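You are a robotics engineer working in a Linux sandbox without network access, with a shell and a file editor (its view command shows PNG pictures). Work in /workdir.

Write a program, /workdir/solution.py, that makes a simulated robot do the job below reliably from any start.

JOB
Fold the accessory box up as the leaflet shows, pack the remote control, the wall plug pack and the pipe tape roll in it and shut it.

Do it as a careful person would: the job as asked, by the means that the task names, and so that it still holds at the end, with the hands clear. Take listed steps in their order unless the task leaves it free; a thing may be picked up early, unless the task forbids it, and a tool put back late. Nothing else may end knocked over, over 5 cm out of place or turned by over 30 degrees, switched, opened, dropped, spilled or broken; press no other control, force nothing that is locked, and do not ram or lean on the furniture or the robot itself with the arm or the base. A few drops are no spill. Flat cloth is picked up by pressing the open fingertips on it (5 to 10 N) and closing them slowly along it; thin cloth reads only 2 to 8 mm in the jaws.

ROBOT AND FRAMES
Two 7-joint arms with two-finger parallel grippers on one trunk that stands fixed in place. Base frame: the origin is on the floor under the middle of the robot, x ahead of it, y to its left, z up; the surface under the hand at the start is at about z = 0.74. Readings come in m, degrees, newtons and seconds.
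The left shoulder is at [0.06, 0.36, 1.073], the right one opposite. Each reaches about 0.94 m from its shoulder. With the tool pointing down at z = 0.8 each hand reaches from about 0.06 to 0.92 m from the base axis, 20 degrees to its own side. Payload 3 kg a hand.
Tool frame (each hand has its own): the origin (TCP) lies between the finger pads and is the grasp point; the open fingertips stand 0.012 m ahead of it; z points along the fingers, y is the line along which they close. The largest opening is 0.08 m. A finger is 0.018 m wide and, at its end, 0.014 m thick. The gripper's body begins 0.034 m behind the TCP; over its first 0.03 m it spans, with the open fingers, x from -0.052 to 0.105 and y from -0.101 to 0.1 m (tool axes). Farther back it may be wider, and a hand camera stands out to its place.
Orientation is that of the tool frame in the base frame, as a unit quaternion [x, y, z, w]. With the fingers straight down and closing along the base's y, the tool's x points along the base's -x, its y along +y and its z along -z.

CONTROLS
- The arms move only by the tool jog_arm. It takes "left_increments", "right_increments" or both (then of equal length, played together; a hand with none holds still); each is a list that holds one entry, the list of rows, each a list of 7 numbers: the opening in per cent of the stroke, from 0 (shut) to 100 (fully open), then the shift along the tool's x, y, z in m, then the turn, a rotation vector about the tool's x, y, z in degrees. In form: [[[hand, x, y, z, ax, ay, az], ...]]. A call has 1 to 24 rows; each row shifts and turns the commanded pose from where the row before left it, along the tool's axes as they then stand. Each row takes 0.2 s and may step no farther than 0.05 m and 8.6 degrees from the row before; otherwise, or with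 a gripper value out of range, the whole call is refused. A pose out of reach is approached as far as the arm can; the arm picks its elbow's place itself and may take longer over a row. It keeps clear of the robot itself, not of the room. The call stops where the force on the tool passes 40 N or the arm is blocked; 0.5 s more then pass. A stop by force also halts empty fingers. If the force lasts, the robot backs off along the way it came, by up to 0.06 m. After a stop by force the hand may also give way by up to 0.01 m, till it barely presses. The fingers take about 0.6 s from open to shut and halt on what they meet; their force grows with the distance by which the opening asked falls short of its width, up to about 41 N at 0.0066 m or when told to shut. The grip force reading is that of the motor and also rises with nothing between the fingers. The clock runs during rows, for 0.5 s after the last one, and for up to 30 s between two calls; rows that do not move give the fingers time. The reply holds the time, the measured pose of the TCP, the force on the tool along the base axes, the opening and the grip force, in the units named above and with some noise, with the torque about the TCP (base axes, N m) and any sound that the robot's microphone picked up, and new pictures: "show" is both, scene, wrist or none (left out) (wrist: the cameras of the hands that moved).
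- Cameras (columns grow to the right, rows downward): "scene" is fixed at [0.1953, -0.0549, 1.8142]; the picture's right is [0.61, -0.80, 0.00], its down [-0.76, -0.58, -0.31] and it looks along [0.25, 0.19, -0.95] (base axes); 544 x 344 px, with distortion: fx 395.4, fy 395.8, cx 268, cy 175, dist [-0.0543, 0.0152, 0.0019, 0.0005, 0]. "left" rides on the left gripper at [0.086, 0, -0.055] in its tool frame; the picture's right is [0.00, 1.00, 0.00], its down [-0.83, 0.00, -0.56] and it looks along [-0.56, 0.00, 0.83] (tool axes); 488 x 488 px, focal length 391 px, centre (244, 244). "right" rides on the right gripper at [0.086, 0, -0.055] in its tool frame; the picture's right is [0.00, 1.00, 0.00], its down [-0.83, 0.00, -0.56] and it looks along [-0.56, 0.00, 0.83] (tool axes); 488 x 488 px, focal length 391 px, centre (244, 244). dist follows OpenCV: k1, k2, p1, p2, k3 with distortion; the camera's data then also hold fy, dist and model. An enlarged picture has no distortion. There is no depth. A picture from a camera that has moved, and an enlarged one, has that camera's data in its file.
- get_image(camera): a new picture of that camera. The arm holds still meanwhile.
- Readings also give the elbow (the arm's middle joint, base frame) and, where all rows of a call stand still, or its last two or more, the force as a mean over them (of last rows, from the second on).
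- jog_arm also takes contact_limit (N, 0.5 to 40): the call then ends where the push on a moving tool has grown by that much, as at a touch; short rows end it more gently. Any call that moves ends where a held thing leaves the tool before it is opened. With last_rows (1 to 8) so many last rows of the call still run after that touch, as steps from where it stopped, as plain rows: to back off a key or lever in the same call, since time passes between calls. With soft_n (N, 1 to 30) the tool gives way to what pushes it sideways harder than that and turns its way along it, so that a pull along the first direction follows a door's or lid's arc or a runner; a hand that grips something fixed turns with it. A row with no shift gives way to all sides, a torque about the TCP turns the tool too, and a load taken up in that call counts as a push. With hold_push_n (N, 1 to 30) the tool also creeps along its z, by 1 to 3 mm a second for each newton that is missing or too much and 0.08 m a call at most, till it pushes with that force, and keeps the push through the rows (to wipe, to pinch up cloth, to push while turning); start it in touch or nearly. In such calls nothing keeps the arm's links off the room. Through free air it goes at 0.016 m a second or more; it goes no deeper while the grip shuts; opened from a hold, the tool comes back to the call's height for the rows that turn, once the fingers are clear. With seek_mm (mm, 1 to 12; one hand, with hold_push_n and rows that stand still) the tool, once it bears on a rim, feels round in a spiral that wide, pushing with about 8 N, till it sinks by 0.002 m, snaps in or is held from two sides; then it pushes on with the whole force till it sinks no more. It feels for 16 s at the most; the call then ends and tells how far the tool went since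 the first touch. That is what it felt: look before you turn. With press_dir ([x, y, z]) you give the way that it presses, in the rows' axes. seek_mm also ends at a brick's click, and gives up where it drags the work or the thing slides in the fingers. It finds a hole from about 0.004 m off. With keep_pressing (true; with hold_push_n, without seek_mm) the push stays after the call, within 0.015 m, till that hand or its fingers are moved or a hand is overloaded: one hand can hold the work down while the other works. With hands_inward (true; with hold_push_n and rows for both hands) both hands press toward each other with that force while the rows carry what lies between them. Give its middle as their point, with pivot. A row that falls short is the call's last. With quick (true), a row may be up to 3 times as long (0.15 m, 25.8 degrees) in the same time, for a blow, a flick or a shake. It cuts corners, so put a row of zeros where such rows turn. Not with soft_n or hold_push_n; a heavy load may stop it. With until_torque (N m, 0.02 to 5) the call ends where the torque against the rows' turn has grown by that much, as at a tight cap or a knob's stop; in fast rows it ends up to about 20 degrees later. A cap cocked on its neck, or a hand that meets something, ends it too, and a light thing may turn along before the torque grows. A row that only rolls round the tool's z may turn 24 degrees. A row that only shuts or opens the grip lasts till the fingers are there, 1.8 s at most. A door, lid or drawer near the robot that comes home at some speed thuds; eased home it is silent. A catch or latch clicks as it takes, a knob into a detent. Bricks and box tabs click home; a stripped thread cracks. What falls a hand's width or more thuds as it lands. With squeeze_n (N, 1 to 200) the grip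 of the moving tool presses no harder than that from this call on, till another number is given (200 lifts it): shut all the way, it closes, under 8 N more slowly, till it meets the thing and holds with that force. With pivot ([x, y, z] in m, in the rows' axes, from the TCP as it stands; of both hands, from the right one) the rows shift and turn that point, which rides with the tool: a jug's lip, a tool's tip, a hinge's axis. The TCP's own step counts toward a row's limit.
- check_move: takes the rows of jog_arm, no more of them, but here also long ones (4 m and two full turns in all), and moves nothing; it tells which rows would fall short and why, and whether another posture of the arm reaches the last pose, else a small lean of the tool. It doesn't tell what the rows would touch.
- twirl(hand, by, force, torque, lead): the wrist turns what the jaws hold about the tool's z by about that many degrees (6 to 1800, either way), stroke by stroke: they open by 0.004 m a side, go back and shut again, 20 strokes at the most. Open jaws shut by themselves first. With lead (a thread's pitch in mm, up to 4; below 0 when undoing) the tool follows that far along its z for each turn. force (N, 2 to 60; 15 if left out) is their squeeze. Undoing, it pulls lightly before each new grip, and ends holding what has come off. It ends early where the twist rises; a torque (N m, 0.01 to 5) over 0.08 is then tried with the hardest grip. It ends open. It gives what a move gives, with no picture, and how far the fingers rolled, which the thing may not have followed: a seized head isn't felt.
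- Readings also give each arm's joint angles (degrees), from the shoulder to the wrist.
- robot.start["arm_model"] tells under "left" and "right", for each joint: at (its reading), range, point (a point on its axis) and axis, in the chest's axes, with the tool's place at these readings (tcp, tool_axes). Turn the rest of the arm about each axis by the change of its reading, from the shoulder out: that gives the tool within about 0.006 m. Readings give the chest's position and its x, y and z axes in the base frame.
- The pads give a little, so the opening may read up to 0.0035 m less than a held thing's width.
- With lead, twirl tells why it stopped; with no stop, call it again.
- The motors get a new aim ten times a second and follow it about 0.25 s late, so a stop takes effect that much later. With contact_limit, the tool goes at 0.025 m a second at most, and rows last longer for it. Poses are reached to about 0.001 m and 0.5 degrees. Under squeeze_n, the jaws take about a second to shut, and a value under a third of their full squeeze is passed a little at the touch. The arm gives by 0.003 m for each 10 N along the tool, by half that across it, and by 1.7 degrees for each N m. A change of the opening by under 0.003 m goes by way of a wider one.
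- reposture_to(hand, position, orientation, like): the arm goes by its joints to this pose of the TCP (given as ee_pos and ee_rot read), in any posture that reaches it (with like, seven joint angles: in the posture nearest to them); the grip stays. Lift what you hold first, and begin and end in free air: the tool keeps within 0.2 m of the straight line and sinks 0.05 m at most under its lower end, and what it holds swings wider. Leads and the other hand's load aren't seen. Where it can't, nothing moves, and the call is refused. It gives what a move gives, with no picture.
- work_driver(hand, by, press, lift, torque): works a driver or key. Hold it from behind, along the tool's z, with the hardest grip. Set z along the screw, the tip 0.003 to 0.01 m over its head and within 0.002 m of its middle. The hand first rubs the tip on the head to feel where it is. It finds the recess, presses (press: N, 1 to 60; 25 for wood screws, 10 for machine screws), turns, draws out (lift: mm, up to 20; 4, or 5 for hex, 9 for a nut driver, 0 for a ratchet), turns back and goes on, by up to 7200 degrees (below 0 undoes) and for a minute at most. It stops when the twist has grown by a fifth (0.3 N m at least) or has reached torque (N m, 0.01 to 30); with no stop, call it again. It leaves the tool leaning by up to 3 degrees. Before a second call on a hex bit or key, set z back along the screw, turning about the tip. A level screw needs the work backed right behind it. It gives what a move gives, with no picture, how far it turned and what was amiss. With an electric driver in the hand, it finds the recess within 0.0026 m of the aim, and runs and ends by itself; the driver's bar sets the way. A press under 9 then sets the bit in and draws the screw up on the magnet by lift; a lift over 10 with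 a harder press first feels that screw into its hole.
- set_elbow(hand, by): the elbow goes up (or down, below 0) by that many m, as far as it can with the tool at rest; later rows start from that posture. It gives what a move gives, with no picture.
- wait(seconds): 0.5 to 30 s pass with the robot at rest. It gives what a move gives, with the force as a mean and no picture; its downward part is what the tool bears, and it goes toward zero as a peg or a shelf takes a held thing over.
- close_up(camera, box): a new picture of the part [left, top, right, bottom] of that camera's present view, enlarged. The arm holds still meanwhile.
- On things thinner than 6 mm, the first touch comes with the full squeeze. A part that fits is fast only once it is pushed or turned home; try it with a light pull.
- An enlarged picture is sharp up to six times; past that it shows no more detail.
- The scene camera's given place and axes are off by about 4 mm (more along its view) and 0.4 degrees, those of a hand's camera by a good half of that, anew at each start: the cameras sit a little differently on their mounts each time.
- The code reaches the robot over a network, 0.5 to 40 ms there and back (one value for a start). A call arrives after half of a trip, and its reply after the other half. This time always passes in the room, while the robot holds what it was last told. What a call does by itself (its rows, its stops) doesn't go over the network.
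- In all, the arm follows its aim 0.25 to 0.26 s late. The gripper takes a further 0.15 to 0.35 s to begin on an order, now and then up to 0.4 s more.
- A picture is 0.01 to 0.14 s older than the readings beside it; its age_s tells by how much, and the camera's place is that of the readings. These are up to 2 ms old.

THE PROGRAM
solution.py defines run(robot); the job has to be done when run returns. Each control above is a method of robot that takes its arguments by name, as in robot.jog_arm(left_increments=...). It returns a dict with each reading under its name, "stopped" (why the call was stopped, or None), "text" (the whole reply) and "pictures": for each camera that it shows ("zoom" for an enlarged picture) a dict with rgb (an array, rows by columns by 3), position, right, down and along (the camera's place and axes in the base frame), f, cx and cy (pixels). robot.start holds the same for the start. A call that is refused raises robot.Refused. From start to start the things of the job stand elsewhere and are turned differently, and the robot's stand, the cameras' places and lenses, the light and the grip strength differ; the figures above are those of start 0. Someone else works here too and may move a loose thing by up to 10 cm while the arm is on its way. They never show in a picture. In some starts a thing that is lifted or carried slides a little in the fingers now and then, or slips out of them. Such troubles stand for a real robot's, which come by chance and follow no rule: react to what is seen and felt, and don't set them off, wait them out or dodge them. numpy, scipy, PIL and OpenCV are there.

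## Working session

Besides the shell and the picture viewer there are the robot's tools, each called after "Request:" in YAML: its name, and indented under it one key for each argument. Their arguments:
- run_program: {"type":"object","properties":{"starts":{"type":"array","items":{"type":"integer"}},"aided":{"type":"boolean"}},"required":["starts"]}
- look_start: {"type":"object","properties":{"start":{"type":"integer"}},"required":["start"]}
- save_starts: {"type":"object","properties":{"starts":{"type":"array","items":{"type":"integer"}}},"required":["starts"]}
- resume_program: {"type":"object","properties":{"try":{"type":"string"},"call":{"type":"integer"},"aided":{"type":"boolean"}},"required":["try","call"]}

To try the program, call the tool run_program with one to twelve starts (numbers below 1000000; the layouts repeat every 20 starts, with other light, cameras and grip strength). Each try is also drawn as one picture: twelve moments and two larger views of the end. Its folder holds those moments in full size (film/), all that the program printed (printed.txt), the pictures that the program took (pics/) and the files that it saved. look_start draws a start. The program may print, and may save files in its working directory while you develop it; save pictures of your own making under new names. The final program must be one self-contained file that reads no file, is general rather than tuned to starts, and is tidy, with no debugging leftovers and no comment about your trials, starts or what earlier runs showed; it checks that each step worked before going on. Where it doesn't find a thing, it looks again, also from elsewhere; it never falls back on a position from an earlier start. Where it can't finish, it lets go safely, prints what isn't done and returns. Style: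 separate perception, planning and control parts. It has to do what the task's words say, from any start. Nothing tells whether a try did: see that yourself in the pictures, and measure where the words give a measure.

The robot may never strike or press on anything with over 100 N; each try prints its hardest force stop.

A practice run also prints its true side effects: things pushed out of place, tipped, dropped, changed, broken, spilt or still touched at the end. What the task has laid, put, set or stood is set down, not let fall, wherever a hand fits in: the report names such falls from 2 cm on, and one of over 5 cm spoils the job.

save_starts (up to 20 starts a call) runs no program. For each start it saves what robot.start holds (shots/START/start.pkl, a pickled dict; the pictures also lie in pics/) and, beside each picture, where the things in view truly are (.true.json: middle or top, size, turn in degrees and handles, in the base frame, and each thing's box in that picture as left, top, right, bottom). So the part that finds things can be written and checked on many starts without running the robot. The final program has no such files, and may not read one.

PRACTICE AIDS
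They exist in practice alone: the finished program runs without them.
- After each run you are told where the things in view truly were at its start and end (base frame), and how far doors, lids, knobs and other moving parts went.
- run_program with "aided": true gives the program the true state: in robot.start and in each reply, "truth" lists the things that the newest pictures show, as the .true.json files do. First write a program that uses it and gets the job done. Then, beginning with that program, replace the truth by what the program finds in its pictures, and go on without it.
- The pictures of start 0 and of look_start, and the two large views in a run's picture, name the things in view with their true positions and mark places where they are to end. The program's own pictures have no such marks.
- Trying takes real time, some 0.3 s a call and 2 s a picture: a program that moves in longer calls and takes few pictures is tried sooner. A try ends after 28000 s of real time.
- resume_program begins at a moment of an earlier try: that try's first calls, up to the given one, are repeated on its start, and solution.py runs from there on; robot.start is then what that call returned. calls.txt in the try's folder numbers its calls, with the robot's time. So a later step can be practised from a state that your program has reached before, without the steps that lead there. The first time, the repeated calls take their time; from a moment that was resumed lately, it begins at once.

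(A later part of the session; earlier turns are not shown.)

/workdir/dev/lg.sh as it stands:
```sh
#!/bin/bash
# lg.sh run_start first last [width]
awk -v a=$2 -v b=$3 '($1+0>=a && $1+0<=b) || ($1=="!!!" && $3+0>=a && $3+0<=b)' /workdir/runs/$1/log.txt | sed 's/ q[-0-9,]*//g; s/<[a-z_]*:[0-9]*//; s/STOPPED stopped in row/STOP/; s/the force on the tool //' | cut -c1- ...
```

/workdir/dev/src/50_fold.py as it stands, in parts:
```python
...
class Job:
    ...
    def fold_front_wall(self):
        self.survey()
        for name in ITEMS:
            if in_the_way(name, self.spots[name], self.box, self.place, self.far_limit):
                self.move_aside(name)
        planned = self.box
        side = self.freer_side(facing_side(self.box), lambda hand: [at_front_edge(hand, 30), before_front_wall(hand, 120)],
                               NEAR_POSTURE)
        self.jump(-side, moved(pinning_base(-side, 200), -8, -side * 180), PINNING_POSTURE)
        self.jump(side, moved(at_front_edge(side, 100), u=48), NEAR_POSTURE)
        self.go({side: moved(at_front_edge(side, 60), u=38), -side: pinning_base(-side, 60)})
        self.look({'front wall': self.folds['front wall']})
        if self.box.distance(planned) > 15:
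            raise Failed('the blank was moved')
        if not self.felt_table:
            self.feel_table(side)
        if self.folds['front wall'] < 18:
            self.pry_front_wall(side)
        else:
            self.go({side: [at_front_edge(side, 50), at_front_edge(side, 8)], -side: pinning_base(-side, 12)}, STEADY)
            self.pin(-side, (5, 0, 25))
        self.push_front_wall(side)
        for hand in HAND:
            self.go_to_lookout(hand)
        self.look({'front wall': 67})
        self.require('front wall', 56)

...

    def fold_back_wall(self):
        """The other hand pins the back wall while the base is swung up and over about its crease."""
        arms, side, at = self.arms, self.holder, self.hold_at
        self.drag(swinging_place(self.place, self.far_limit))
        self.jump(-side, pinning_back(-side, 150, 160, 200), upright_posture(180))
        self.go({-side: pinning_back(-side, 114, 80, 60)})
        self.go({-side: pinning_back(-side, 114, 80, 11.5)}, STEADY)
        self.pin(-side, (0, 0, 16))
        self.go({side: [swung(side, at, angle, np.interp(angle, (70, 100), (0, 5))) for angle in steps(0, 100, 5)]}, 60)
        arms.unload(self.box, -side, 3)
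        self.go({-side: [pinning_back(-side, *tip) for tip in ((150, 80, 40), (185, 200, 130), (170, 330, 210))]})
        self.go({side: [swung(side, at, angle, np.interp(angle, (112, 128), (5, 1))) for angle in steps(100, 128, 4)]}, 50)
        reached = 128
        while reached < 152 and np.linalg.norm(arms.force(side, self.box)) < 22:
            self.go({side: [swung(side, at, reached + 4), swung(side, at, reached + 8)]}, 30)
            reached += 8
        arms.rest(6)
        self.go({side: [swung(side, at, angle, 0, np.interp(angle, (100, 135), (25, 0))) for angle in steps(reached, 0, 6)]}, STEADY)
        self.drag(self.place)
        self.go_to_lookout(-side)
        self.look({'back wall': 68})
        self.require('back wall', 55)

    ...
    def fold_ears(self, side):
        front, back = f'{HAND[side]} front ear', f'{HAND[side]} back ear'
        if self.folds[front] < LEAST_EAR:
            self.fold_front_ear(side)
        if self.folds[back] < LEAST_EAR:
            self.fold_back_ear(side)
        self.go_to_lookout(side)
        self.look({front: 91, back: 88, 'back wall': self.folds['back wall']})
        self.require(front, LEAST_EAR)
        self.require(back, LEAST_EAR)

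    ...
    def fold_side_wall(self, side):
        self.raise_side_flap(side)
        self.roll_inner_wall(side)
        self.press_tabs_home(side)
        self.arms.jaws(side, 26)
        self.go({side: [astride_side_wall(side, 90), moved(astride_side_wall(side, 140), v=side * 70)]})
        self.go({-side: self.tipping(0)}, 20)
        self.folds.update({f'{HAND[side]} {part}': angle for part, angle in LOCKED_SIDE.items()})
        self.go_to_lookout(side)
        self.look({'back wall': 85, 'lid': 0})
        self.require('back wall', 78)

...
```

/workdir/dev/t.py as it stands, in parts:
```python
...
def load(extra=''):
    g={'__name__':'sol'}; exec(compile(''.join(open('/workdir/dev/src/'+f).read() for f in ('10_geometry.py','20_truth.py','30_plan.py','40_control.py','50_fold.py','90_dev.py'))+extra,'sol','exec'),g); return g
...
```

```bash
cd /workdir/runs; for s in 0 2 7 10; do echo == $s; grep -E "roll_inner_wall:[4567]|press_tabs" 041_start$s/log.txt | sed -E 's/ q[-0-9,]*//g; s/<[a-z_]*:[0-9]*//; s/STOPPED stopped in row/STOP/; s/the force on the tool //; s/box\[[^ ]* //; s/ (bw|fw|[lr][bf]e|[lr]w|l|t)=[-0-9]*//g; s/roll_inner_wall/R/; s/press_tabs_home/P/; s/\| [lr] \[-6[0-9][^F]*F(\[[^ ]*) o[0-9.]*/H\1/; s/^ *([0-9]+) +[0-9.]+/\1/' | cut -c1-110; done
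```

```text
== 0
150 R:4 liw=12 low=90 lwt=55 | l [-0.5,94.9,76.8] F[1,2,1] o56.5 H[-2,-2,15]
151 R:5 liw=29 lwt=75 | l [-0.4,82.3,50.1] F[1,0,3] o56.4 H[1,0,10]
152 R:6 liw=62 low=89 lwt=90 | l [-0.2,90.8,28.1] F[0,-1,2] o31.0 H[0,-1,11]
153 R:7 liw=72 | l [-0.7,94.2,27.1] F[-1,-2,-1] o22.5 H[0,0,11]
154 P:5 liw=110 low=90 lwt=70 | l [-0.1,100.2,28.6] F[-1,2,6] o9.2 H[1,2,12]
155 P:6  H[0,1,12]
156 P:7 liw=106 lwt=75 | l [0.1,100.1,26.4] F[-7,6,22] o9.3 H[1,0,10]
157 P:10 liw=104 lwt=76 | l [0.3,100.3,26.2] F[-1,1,21] o9.3 H[0,1,12]
158 P:12 liw=102 lwt=78 | l [0.3,100.4,25.9] F[2,2,20] o9.4 H[0,0,11]
159 P:10 liw=100 lwt=80 | l [0.3,100.1,24.6] F[-2,1,24] o9.4 H[1,1,12] HEARD: click, click
160 P:13 | l [-1.7,101.4,24.7] F[0,-4,0] o9.4 H[0,1,11]
179 R:4 riw=11 row=90 H[0,1,15] | r [0.3,-95.0,76.1] F[0,-2,2] o56.1
180 R:5 riw=16 H[-1,2,16] | r [0.9,-82.8,49.5] F[0,-2,4] o56.5
181 R:6 riw=57 H[-2,4,15] | r [-0.2,-91.1,27.8] F[-1,2,2] o30.9
182 R:7 riw=66 row=89 H[0,2,14] | r [-0.7,-95.0,27.3] F[-2,2,1] o22.3
183 P:5 lwt=79 riw=104 row=90 H[2,0,1] | r [0.4,-101.0,28.9] F[-2,-1,2] o9.1 STOP 5 (left hand): passed its li
!!! ENDED 183 Stopped('stopped in row 5 (left hand): passed its limit at 40 N (the readings are from after the
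== 2
145 R:4 liw=12 low=90 lwt=55 | l [0.7,94.5,76.9] F[1,2,1] o55.9 H[-1,-2,7]
146 R:5 liw=27 lwt=78 | l [0.4,81.9,49.3] F[1,1,4] o55.8 H[0,-1,8]
147 R:6 liw=61 low=89 lwt=91 | l [-0.4,90.8,28.0] F[1,-1,2] o31.2 H[0,-1,7]
148 R:7 liw=71 lwt=92 | l [-0.1,94.3,27.7] F[-2,1,0] o21.2 H[0,-1,8]
149 P:5 liw=106 low=90 lwt=74 | l [-0.1,99.6,29.2] F[0,2,5] o9.0 H[1,-1,7]
150 P:6 H[0,-1,9]
151 P:7 liw=100 lwt=80 | l [1.2,99.5,22.3] F[-1,3,10] o9.5 H[1,0,8] HEARD: click, click
152 P:13 | l [0.0,100.0,22.4] F[1,-1,0] o9.5 H[1,0,8]
171 R:4 riw=11 row=90 H[2,3,5] | r [-0.0,-94.4,76.3] F[0,-2,0] o56.4
172 R:5 riw=14 H[0,2,6] | r [0.0,-82.8,49.1] F[1,-1,3] o56.2
173 R:6 riw=55 row=89 H[0,2,5] | r [0.3,-91.6,27.8] F[0,1,2] o29.9
174 R:7 riw=65 H[0,-1,6] | r [0.2,-95.4,26.7] F[-1,2,-1] o22.6
175 P:5 riw=104 row=90 H[1,-3,5] | r [0.7,-99.9,29.1] F[-1,0,6] o12.0
176 P:6 riw=109 H[-1,0,6] | r [0.6,-100.3,29.4] F[0,-3,0] o10.1
177 P:7 riw=100 H[0,1,6] | r [1.8,-100.4,22.0] F[0,-4,11] o9.6 HEARD: click, click
178 P:13 H[-2,0,7] | r [-0.1,-101.4,23.2] F[1,0,-2] o9.5
== 7
147 R:4 liw=12 low=90 lwt=55 | l [0.2,94.9,75.7] F[1,1,1] o55.4 H[-1,-2,15]
148 R:5 liw=24 lwt=79 | l [0.5,82.6,50.0] F[0,1,3] o55.8 H[-1,-2,15]
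149 R:6 liw=54 lwt=98 | l [0.1,90.9,28.1] F[0,0,2] o29.8 H[-1,-2,15]
150 R:7 liw=63 low=89 | l [-0.9,94.0,27.7] F[-1,-2,1] o22.3 | r [-59.8,-68.5,30.2] F[-1,0,15] o2.6
151 P:5 liw=81 lwt=85 | l [-1.2,96.9,28.4] F[-4,-5,5] o18.1 | r [-59.7,-67.7,30.0] F[0,1,14] o2.6
152 P:6 liw=98 low=90 lwt=73 | l [-1.2,97.4,29.3] F[0,3,-1] o13.9 | r [-59.7,-67.8,30.0] F[0,1,14] o2.6
153 P:7 liw=99 lwt=72 | l [-0.0,97.9,27.3] F[-6,0,21] o14.3 | r [-59.8,-67.8,30.0] F[-1,1,13] o2.6
154 P:10 liw=100 | l [-0.0,97.8,27.1] F[-2,2,19] o14.3 | r [-59.7,-67.8,30.0] F[0,0,14] o2.6
155 P:12 liw=101 | l [-0.1,98.0,26.4] F[2,0,20] o13.8 | r [-59.7,-67.9,29.9] F[0,2,12] o2.6
156 P:10 liw=106 lwt=69 | l [0.2,99.0,21.2] F[1,5,17] o12.2 | r [-59.7,-67.9,29.9] F[0,1,14] o2.6
157 P:10 lwt=70 | l [0.3,99.1,21.2] F[-3,1,28] o12.1 | r [-59.8,-67.9,29.9] F[0,-1,15] o2.6
158 P:12  | l [0.5,99.2,21.1] F[-5,1,28] o11.9 | r [-59.7,-68.0,29.8] F[0,1,13] o2.6
159 P:10  | l [0.6,99.2,21.1] F[0,2,31] o11.8 | r [-59.7,-68.0,29.8] F[-1,1,15] o2.6
160 P:12 liw=107 | l [0.6,99.2,21.1] F[-2,2,31] o11.7 | r [-59.7,-68.0,29.8] F[1,2,12] o2.6
161 P:13 liw=110 | l [-4.3,102.3,22.1] F[1,-4,-2] o9.3 H[-1,2,13]
162 P:5 liw=111 lwt=69 | l [1.3,100.4,27.4] F[1,2,2] o9.2 | r [-59.6,-68.1,29.6] F[0,1,14] o2.6
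163 P:6  | r [-59.6,-68.2,29.6] F[0,0,13] o2.6
164 P:7 liw=102 lwt=78 | l [1.6,100.4,20.8] F[-1,2,4] o9.6 | r [-59.6,-68.2,29.6] F[0,0,15] o2.6
165 P:10 liw=98 lwt=81 | l [2.0,100.0,20.1] F[-3,6,20] o10.0 | r [-59.7,-68.2,29.5] F[0,1,12] o2.6 HEARD: clic
166 P:13 lwt=82 | l [0.0,101.5,20.6] F[-1,-3,-4] o9.5 | r [-59.9,-68.1,29.6] F[-1,1,12] o2.7
185 R:4 riw=12 row=90 H[0,2,11] | r [-0.2,-96.0,76.3] F[2,-2,2] o55.4
186 R:5 riw=14 H[-1,1,13] | r [-0.1,-83.3,50.5] F[0,-1,2] o55.7
187 R:6 riw=59 row=89 H[-1,1,14] | r [-0.4,-91.4,27.4] F[0,1,0] o29.1
188 R:7 riw=65 | l [-59.7,68.5,28.9] F[2,-3,11] o2.9 | r [-0.3,-94.3,26.7] F[-1,2,0] o22.7
189 P:5 riw=100 row=90 | l [-59.4,67.1,29.0] F[2,-7,11] o2.9 | r [-0.2,-99.1,28.5] F[-3,3,4] o13.4
190 P:6 riw=106 | l [-59.8,68.3,28.8] F[1,-3,11] o2.9 | r [-0.6,-99.4,28.9] F[0,-1,0] o11.6
191 P:7 riw=108 | l [-59.8,68.5,28.8] F[1,-3,11] o2.9 | r [1.3,-99.2,22.1] F[-1,1,11] o10.8
192 P:10  | l [-59.8,68.6,28.7] F[1,-3,11] o2.9 | r [1.2,-99.0,21.5] F[-2,-3,20] o10.8
193 P:10  | l [-59.8,68.6,28.7] F[1,-4,11] o2.9 | r [1.3,-99.1,21.4] F[0,0,19] o10.7
194 P:12  | l [-59.8,68.7,28.7] F[3,-4,9] o2.9 | r [1.3,-99.1,21.4] F[-3,1,20] o10.8
195 P:10  | l [-59.8,68.7,28.7] F[2,-4,7] o2.9 | r [1.3,-99.1,21.3] F[1,0,26] o10.8
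196 P:12  | l [-59.9,68.8,28.6] F[2,-2,11] o2.9 | r [1.2,-99.0,21.3] F[1,-1,27] o10.8
197 P:10  | l [-59.9,68.8,28.6] F[2,-3,10] o2.9 | r [1.2,-99.0,21.3] F[-2,-2,32] o10.8
198 P:12  | l [-59.9,68.8,28.6] F[2,-3,8] o2.9 | r [1.3,-98.9,21.3] F[-4,-3,33] o10.7
199 P:13 riw=110 H[0,-2,10] | r [-3.0,-101.2,21.8] F[0,3,-2] o9.4
200 P:5 H[0,-2,11] | r [0.7,-100.2,26.2] F[0,0,0] o9.0
201 P:6  H[-1,-1,10]
202 P:7 riw=100 H[0,-2,9] | r [0.9,-100.1,20.2] F[0,0,7] o9.4 HEARD: click, click
203 P:13 H[1,-1,11] | r [0.5,-100.2,20.5] F[0,0,-2] o9.4
== 10
125 R:4 liw=12 low=90 lwt=56 | l [0.4,94.2,76.8] F[0,2,2] o55.6 H[1,-2,8]
126 R:5 liw=28 lwt=76 | l [-0.0,82.4,50.2] F[-1,1,2] o55.6 H[0,-2,9]
127 R:6 liw=72 low=89 lwt=80 | l [-0.0,90.3,28.9] F[-1,0,0] o29.2 H[0,-1,0] STOP 7 (left hand): the held thing
128 R:6 liw=71 low=88 | l [-0.1,90.8,27.0] F[-1,-1,1] o31.3 H[0,2,0]
129 R:7 liw=83 low=89 | l [0.2,95.2,26.4] F[-1,-2,0] o22.1
130 P:5 liw=111 low=90 lwt=69 | l [0.6,99.9,26.4] F[-1,1,3] o9.3 H[0,0,-1]
131 P:6 
132 P:7 liw=107 lwt=73 | l [1.6,99.9,23.1] F[-2,2,13] o9.3
133 P:10 liw=105 lwt=75 | l [1.8,100.0,21.4] F[-2,1,18] o9.3
134 P:10 liw=103 lwt=77 | l [1.8,100.0,21.1] F[0,0,20] o9.4
135 P:12 liw=100 lwt=80 | l [1.8,100.1,20.6] F[0,1,21] o9.4 HEARD: click, click
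136 P:13 | l [-1.5,101.9,22.5] F[1,-2,1] o9.4 H[-2,2,4]
155 R:4 riw=11 row=90 rwt=57 H[0,2,11] | r [0.1,-94.9,75.7] F[0,-1,1] o56.0
156 R:5 riw=16 rwt=87 H[0,1,10] | r [0.4,-82.9,49.4] F[0,-1,4] o56.4
157 R:6 riw=54 rwt=96 H[0,0,10] | r [0.0,-90.8,27.9] F[0,1,2] o31.2
158 R:7 riw=73 row=89 rwt=91 H[0,1,11] | r [-0.6,-95.1,27.8] F[-1,-1,1] o20.4
159 P:5 riw=86 rwt=82 H[0,-1,10] | r [-0.3,-97.1,28.4] F[-3,5,4] o17.1
160 P:6 riw=92 row=90 rwt=77 H[1,0,9] | r [-0.4,-97.3,28.8] F[0,-1,1] o15.6
161 P:7 riw=108 rwt=72 H[1,0,8] | r [0.6,-100.4,24.8] F[-2,-6,21] o9.0
162 P:10 riw=98 rwt=82 H[-1,2,12] | r [0.5,-100.8,20.5] F[2,1,8] o9.7 HEARD: click, click
163 P:13 H[0,-1,9] | r [-1.2,-101.2,20.6] F[0,3,0] o9.6
```

```bash
cd /workdir/runs; for s in 0 2 3 7 10; do echo == $s; grep -E "fold_back_wall:(13|14|16|19|2[0-9])|look:3<fold_ears|fold_back_ear:(4|6)|raise_side_flap:(9|1[2-8])" 041_start$s/log.txt | sed -E 's/ q[-0-9,]*//g; s/<[a-z_]*:[0-9]*//; s/box\[[^ ]* //;  s/\|.*//; s/^ *([0-9]+) +[0-9.]+/\1/; s/fold_back_wall/B/; s/raise_side_flap/S/; s/fold_back_ear/E/' | grep -E "bw=|l=" | sed -E 's/ (fw|[lr][io]w|[lr]wt|[lr]w|t|[lr]fe)=[-0-9]*//g; s/ +$//' | tr '\n' ';'; echo; done; /workdir/dev/lg.sh 041_start3 113 121 220
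```

```text
== 0
90 B:14 bw=133;91 B:14 bw=138 l=4 rbe=-1;92 B:14 bw=140 l=13 rbe=-2;93 B:16 l=14;97 go_to_lookout:1 bw=68;112 E:4 bw=70 rbe=159;114 E:6 bw=66 rbe=91;131 E:4 bw=68 lbe=159;133 E:6 bw=66 lbe=91;145 S:15 bw=92 l=2;146 S:16 bw=81;
== 2
85 B:14 bw=135;86 B:14 bw=138 l=6 rbe=-1;87 B:14 bw=140 l=22 rbe=-3;88 B:16 l=23 rbe=-4;107 E:4 bw=71 rbe=160;109 E:6 bw=68;126 E:4 bw=70 lbe=158;128 E:6 bw=68 lbe=91;140 S:15 bw=87 l=9;141 S:16 bw=82;143 S:18 bw=81;
== 3
63 B:14 bw=135 l=1;64 B:14 bw=138 lbe=-1 l=7;65 B:14 bw=140 lbe=-4 l=22;66 B:16 l=23;85 E:4 bw=69 lbe=159;87 E:6 bw=67 lbe=91;106 E:6 bw=67 rbe=90;117 S:13 bw=71;118 S:15 bw=88 l=9;119 S:16 bw=81;120 S:17 bw=79;121 S:18 bw=78;
== 7
87 B:14 bw=135 l=1;88 B:14 bw=138 l=7 rbe=-1;89 B:14 bw=140 l=22 rbe=-4;90 B:16 l=23;111 E:6 bw=67 rbe=92;128 E:4 bw=69 lbe=161;130 E:6 bw=67 lbe=92;142 S:15 bw=89 l=9;143 S:16 bw=82;
== 10
65 B:14 bw=134;66 B:14 bw=138 l=5 rbe=-1;67 B:14 bw=140 l=13 rbe=-2;87 E:4 bw=70 rbe=159;89 E:6 bw=66;106 E:4 bw=70 lbe=159;108 E:6 bw=67 lbe=91;120 S:15 bw=92 l=2;121 S:16 bw=81;
113 231.3 raise_side_flap:7 box[16,-1,43]y0t42 fw=88 | l [-13.9,68.3,102.7] F[-1,-1,1] o2.7 | r [-48.3,-230.3,28.1] F[-1,1,0] o0.0
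114 233.8 raise_side_flap:8 box[2,-1,5]y1t3 fw=86 riw=5 row=12 rwt=6 | l [-61.6,66.9,32.6] F[2,0,2] o2.7
115 234.9 raise_side_flap:9 box[2,1,2]y2 fw=89 riw=6 row=13 | l [-61.5,67.9,26.5] F[3,-1,3] o2.7 | r [-48.5,-230.3,27.7] F[-2,1,0] o0.0
116 237.6 raise_side_flap:11 box[1,0,2]y1 bw=69 riw=7 row=54 rwt=8 | l [-62.0,68.2,26.3] F[1,0,1] o2.7 | r [-41.0,-167.9,93.7] F[-1,-1,1] o0.0
117 240.8 raise_side_flap:13 box[0,-1,2]y0 bw=71 | r [159.8,-125.7,118.7] F[0,-1,1] o0.0
118 243.2 raise_side_flap:15 box[0,-1,1]y0 bw=88 fw=90 l=9 riw=1 rwt=1 rw=2 | r [72.4,-126.5,137.7] F[1,0,-1] o0.0
119 245.6 raise_side_flap:16 bw=81 fw=89 | r [136.1,-188.9,128.6] F[0,0,0] o0.0
120 247.9 raise_side_flap:17 box[0,-1,2]y0 bw=79 fw=90 row=22 | l [-61.7,68.0,26.3] F[-1,-1,4] o2.7 | r [-49.5,-230.9,27.5] F[0,0,0] o0.0
121 253.0 raise_side_flap:18 box[1,0,2]y1 bw=78 fw=89 riw=6 row=76 rwt=6 | r [-0.8,-135.9,99.3] F[-2,0,1] o0.0
```

```bash
cd /workdir/runs; for s in 0 2 3 5 7 10 16; do echo == $s; grep -E " (rc|wpp|ptr)\[" 041_start$s/log.txt | grep -vE "shake|bring|shut_lid|survey" | sed -E 's/ q[-0-9,]*//g; s/<[a-z_]*:[0-9]*//; s/box\[[^ ]* //; s/^ *([0-9]+) +[0-9.]+/\1/; s/\| [lr] \[[-0-9.]*,[-0-9.]*,([-0-9.]*)\] F[^ ]* /w\1 /g; s/STOPPED.*//; s/pick_up/U/; s/move_aside/A/' | cut -c1-70 | tr '\n' ';' | cut -c1-1500; echo; done; python - <<'E'
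import pickle,glob
d=pickle.load(open(sorted(glob.glob('/workdir/runs/041_start7/look_*.pkl'))[3],'rb'))
print([k for k in d['reply']]); print(d['reply']['text'][:900])
E
```

```text
== 0
16 U:18 wpp[417,-291,785]y64 w45.2 o44.0;17 A:7 wpp[490,-400,785]y64 w45.3 o44.0;18 A:8 wpp[490,-400,757]y64 w17.6 o44.0;19 A:9 wpp[490,-400,751]y64 w10.9 o44.0 ;27 U:15 ptr[548,-165,752]y112 w14.9 o49.5;28 U:18 ptr[547,-165,782]y112 w44.5 o49.5;29 A:7 ptr[650,-400,783]y112 w45.0 o49.5;30 A:8 ptr[650,-400,758]y112 w20.5 o49.5;31 A:9 ptr[651,-400,753]y112 w14.8 o49.5 ;32 A:10 ptr[651,-400,752]y112 w14.8 o79.7;

== 2
13 U:13 ptr[584,-254,753]y-116 w34.6 o80.0;14 U:14 ptr[581,-261,752]y-121 w25.1 o80.0 ;26 U:18 ptr[580,-261,784]y-121 w45.9 o50.9;27 A:7 ptr[651,-400,782]y-121 w44.3 o50.9;28 A:8 ptr[650,-400,758]y-121 w20.4 o50.9;29 A:9 ptr[650,-400,752]y-121 w14.7 o50.9;232 U:15 rc[529,352,749]y-32 w8.8 o43.8;233 U:18 rc[530,352,785]y-32 w44.8 o43.8;234 pack:7 rc[-16,-1,100]y0t8 w99.1 o43.8;235 pack:8 rc[0,-1,30]y0t8 w29.1 o43.8;236 pack:9 rc[1,-1,12]y0 w29.1 o49.4;247 U:6 rc[38,-1,12]y0 w129.7 o79.9;253 U:18 wpp[491,-411,786]y-62 w45.7 o69.1;254 pack:7 wpp[-32,-22,100]y-90 w99.7 o69.1;255 pack:8 wpp[-20,-28,23]y-90 w23.3 o69.1;256 pack:9 wpp[-20,-28,14]y-90 w23.6 o75.2;266 U:15 ptr[650,-400,753]y-121 w15.4 o50.9;267 U:18 ptr[649,-399,781]y-121 w43.6 o50.9;268 pack:7 ptr[-34,32,96]y-121 w99.1 o50.9;269 pack:8 ptr[-20,40,25]y-121 w28.3 o50.9;270 pack:9 ptr[-21,41,15]y-121 rc[37,1,12]y0 wpp[-20,-26,14]y-90 w28.2;

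== 3

== 5
16 U:18 wpp[588,-263,785]y143 w44.6 o44.0;17 A:7 wpp[629,-401,784]y143 w44.3 o44.0;18 A:8 wpp[630,-401,757]y143 w16.5 o44.0;19 A:9 wpp[629,-400,751]y143 w10.9 o44.0 ;

== 7
16 U:18 rc[603,313,786]y-34 w44.7 o43.5;17 A:7 rc[609,401,786]y-34 w45.4 o43.5;18 A:8 rc[610,401,755]y-34 w13.8 o43.5;19 A:9 rc[610,399,749]y-34 w8.1 o43.5 ;27 U:15 ptr[331,-284,753]y-143 w14.9 o49.0;28 U:18 ptr[331,-285,782]y-143 w44.6 o49.0;29 A:7 ptr[530,-400,784]y-143 w46.4 o49.0;30 A:8 ptr[530,-400,760]y-143 w21.8 o49.0;31 A:9 ptr[530,-400,753]y-143 w15.0 o49.0;32 A:10 ptr[530,-402,752]y-144 w14.8 o80.2;258 U:18 rc[609,400,785]y-34 w45.2 o43.2;259 A:7 rc[610,401,785]y-34 w45.3 o43.2;260 A:8 rc[610,399,754]y-34 w14.1 o43.2;261 A:9 rc[610,400,749]y-34 w9.4 o43.2 ;270 U:18 rc[610,400,784]y-34 w44.1 o43.4;271 pack:7 rc[-15,2,99]y0t8 w99.7 o43.4;272 pack:8 rc[0,0,29]y0t8 w29.6 o43.4;273 pack:9 rc[1,0,11]y0 w29.7 o49.7;284 U:6 rc[38,0,11]y0 w129.2 o80.0;290 U:18 wpp[371,-399,784]y35 w44.1 o44.6;291 A:7 wpp[671,-479,785]y35 w44.6 o44.6;292 A:8 wpp[671,-479,756]y35 w16.4 o44.6;293 A:9 wpp[671,-480,751]y35 w11.1 o44.6 ;302 U:18 wpp[672,-481,784]y35 w43.5 o69.4;303 pack:7 wpp[-34,-22,98]y90 w98.7 o69.4;304 pack:8 wpp[-19,-28,22]y90 w23.4 o69.4;305 pack:9 wpp[-19,-29,13]y90 w23.1 o75.4;315 U:15 ptr[530,-403,752]y-144 w13.7 o49.4;316 U:18 ptr[530,-402,783]y-144 w44.2 o49.4;317 pack:7 ptr[-35,32,99]y-144 w101.1 o49.4;318 pack:8 ptr[-20,38,25]y-144 w27.6 o49.4;319 pack:9 ptr[-20,38,14]y-144 w27.5 o55.4;

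== 10
218 U:18 rc[550,322,785]y-83 w44.9 o43.7;219 pack:7 rc[-15,0,101]y-180t8 w101.0 o43.7;220 pack:8 rc[0,0,30]y-180t8 w29.4 o43.7;221 pack:9 rc[1,0,12]y-180 w29.5 o48.5;237 U:15 wpp[634,-330,751]y-69 w10.9 o69.1;238 U:18 wpp[634,-331,784]y-69 w44.0 o69.1;239 pack:7 wpp[-35,-23,99]y-89 w99.4 o69.1;240 pack:8 wpp[-19,-29,24]y-89 w23.9 o69.1;241 pack:9 wpp[-19,-29,14]y-89 w23.9 o75.2;251 U:15 ptr[485,-386,752]y104 w14.2 o50.0;252 U:18 ptr[486,-386,782]y104 w44.0 o50.0;253 pack:7 ptr[-35,32,98]y104 w99.9 o50.0;254 pack:8 ptr[-20,39,26]y104 w28.1 o50.0;255 pack:9 ptr[-20,40,15]y104 rc[38,0,12]y180 wpp[-20,-28,14]y-89 w28.;

== 16
15 U:15 rc[588,196,749]y72 w9.9 o43.6;16 U:18 rc[588,195,784]y72 w45.3 o43.6;17 A:7 rc[578,399,784]y72 w45.2 o43.6;18 A:8 rc[578,399,754]y72 w14.6 o43.6;19 A:9 rc[578,400,749]y72 w9.8 o43.6 ;27 U:15 wpp[569,-402,751]y-106 w11.5 o44.4;28 U:18 wpp[567,-402,785]y-106 w45.4 o44.4;29 A:7 wpp[557,-401,785]y-106 w45.4 o44.4;30 A:8 wpp[558,-401,756]y-106 w16.5 o44.4;31 A:9 wpp[560,-401,751]y-106 w11.5 o44.4 ;

['stopped', 'text', 'time', 'left_ee_pos', 'left_ee_rot', 'left_ft_force', 'left_mean force', 'left_moment', 'left_gripper_width', 'left_grip_force', 'left_joint angles', 'left_elbow', 'right_ee_pos', 'right_ee_rot', 'right_ft_force', 'right_mean force', 'right_moment', 'right_gripper_width', 'right_grip_force', 'right_joint angles', 'right_elbow', "left joints allow a turn about the tool's z of", "right joints allow a turn about the tool's z of", 'chest position', 'chest axes', 'truth', 'pictures']
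time: 33.3
left_ee_pos: [0.6094, 0.4022, 0.8817]
left_ee_rot: [0.883, 0.47, -0.001, -0.001]
left_ft_force: [0.3, -0.2, -0.2]
left_mean force: [-0.12, 0.04, -0.19]
left_moment: [-0.01, 0.0, 0.0]
left_gripper_width: 0.0796
left_grip_force: 0.0
left_joint angles: [-8.8, 17.0, 4.4, 127.1, -2.2, 36.0, -126.8]
left_elbow: [0.2311, 0.379, 1.3483]
right_ee_pos: [0.3341, -0.2834, 0.8218]
right_ee_rot: [0.0, 0.991, 0.0, -0.131]
right_ft_force: [-0.2, -0.9, -0.3]
right_mean force: [-0.28, -0.09, -0.11]
right_moment: [0.0, 0.03, 0.02]
right_gripper_width: 0.0799
right_grip_force: 0.1
right_joint angles: [4.5, -2.4, 10.6, 166.8, 8.5, 30.3, 7.2]
right_elbow: [0.1277, -0.3387, 1.3926]
left joints allow a turn about the tool's z of: [120.0, -280.0]
right joints allow a turn about the tool's z of: [110.0, -210.0]
chest position: [-0.0, 0.0001, 1.073]
chest axes: [[1.0, 0.0, 0.0], [0.0, 1.0, 0.0], [0.0, 0
```

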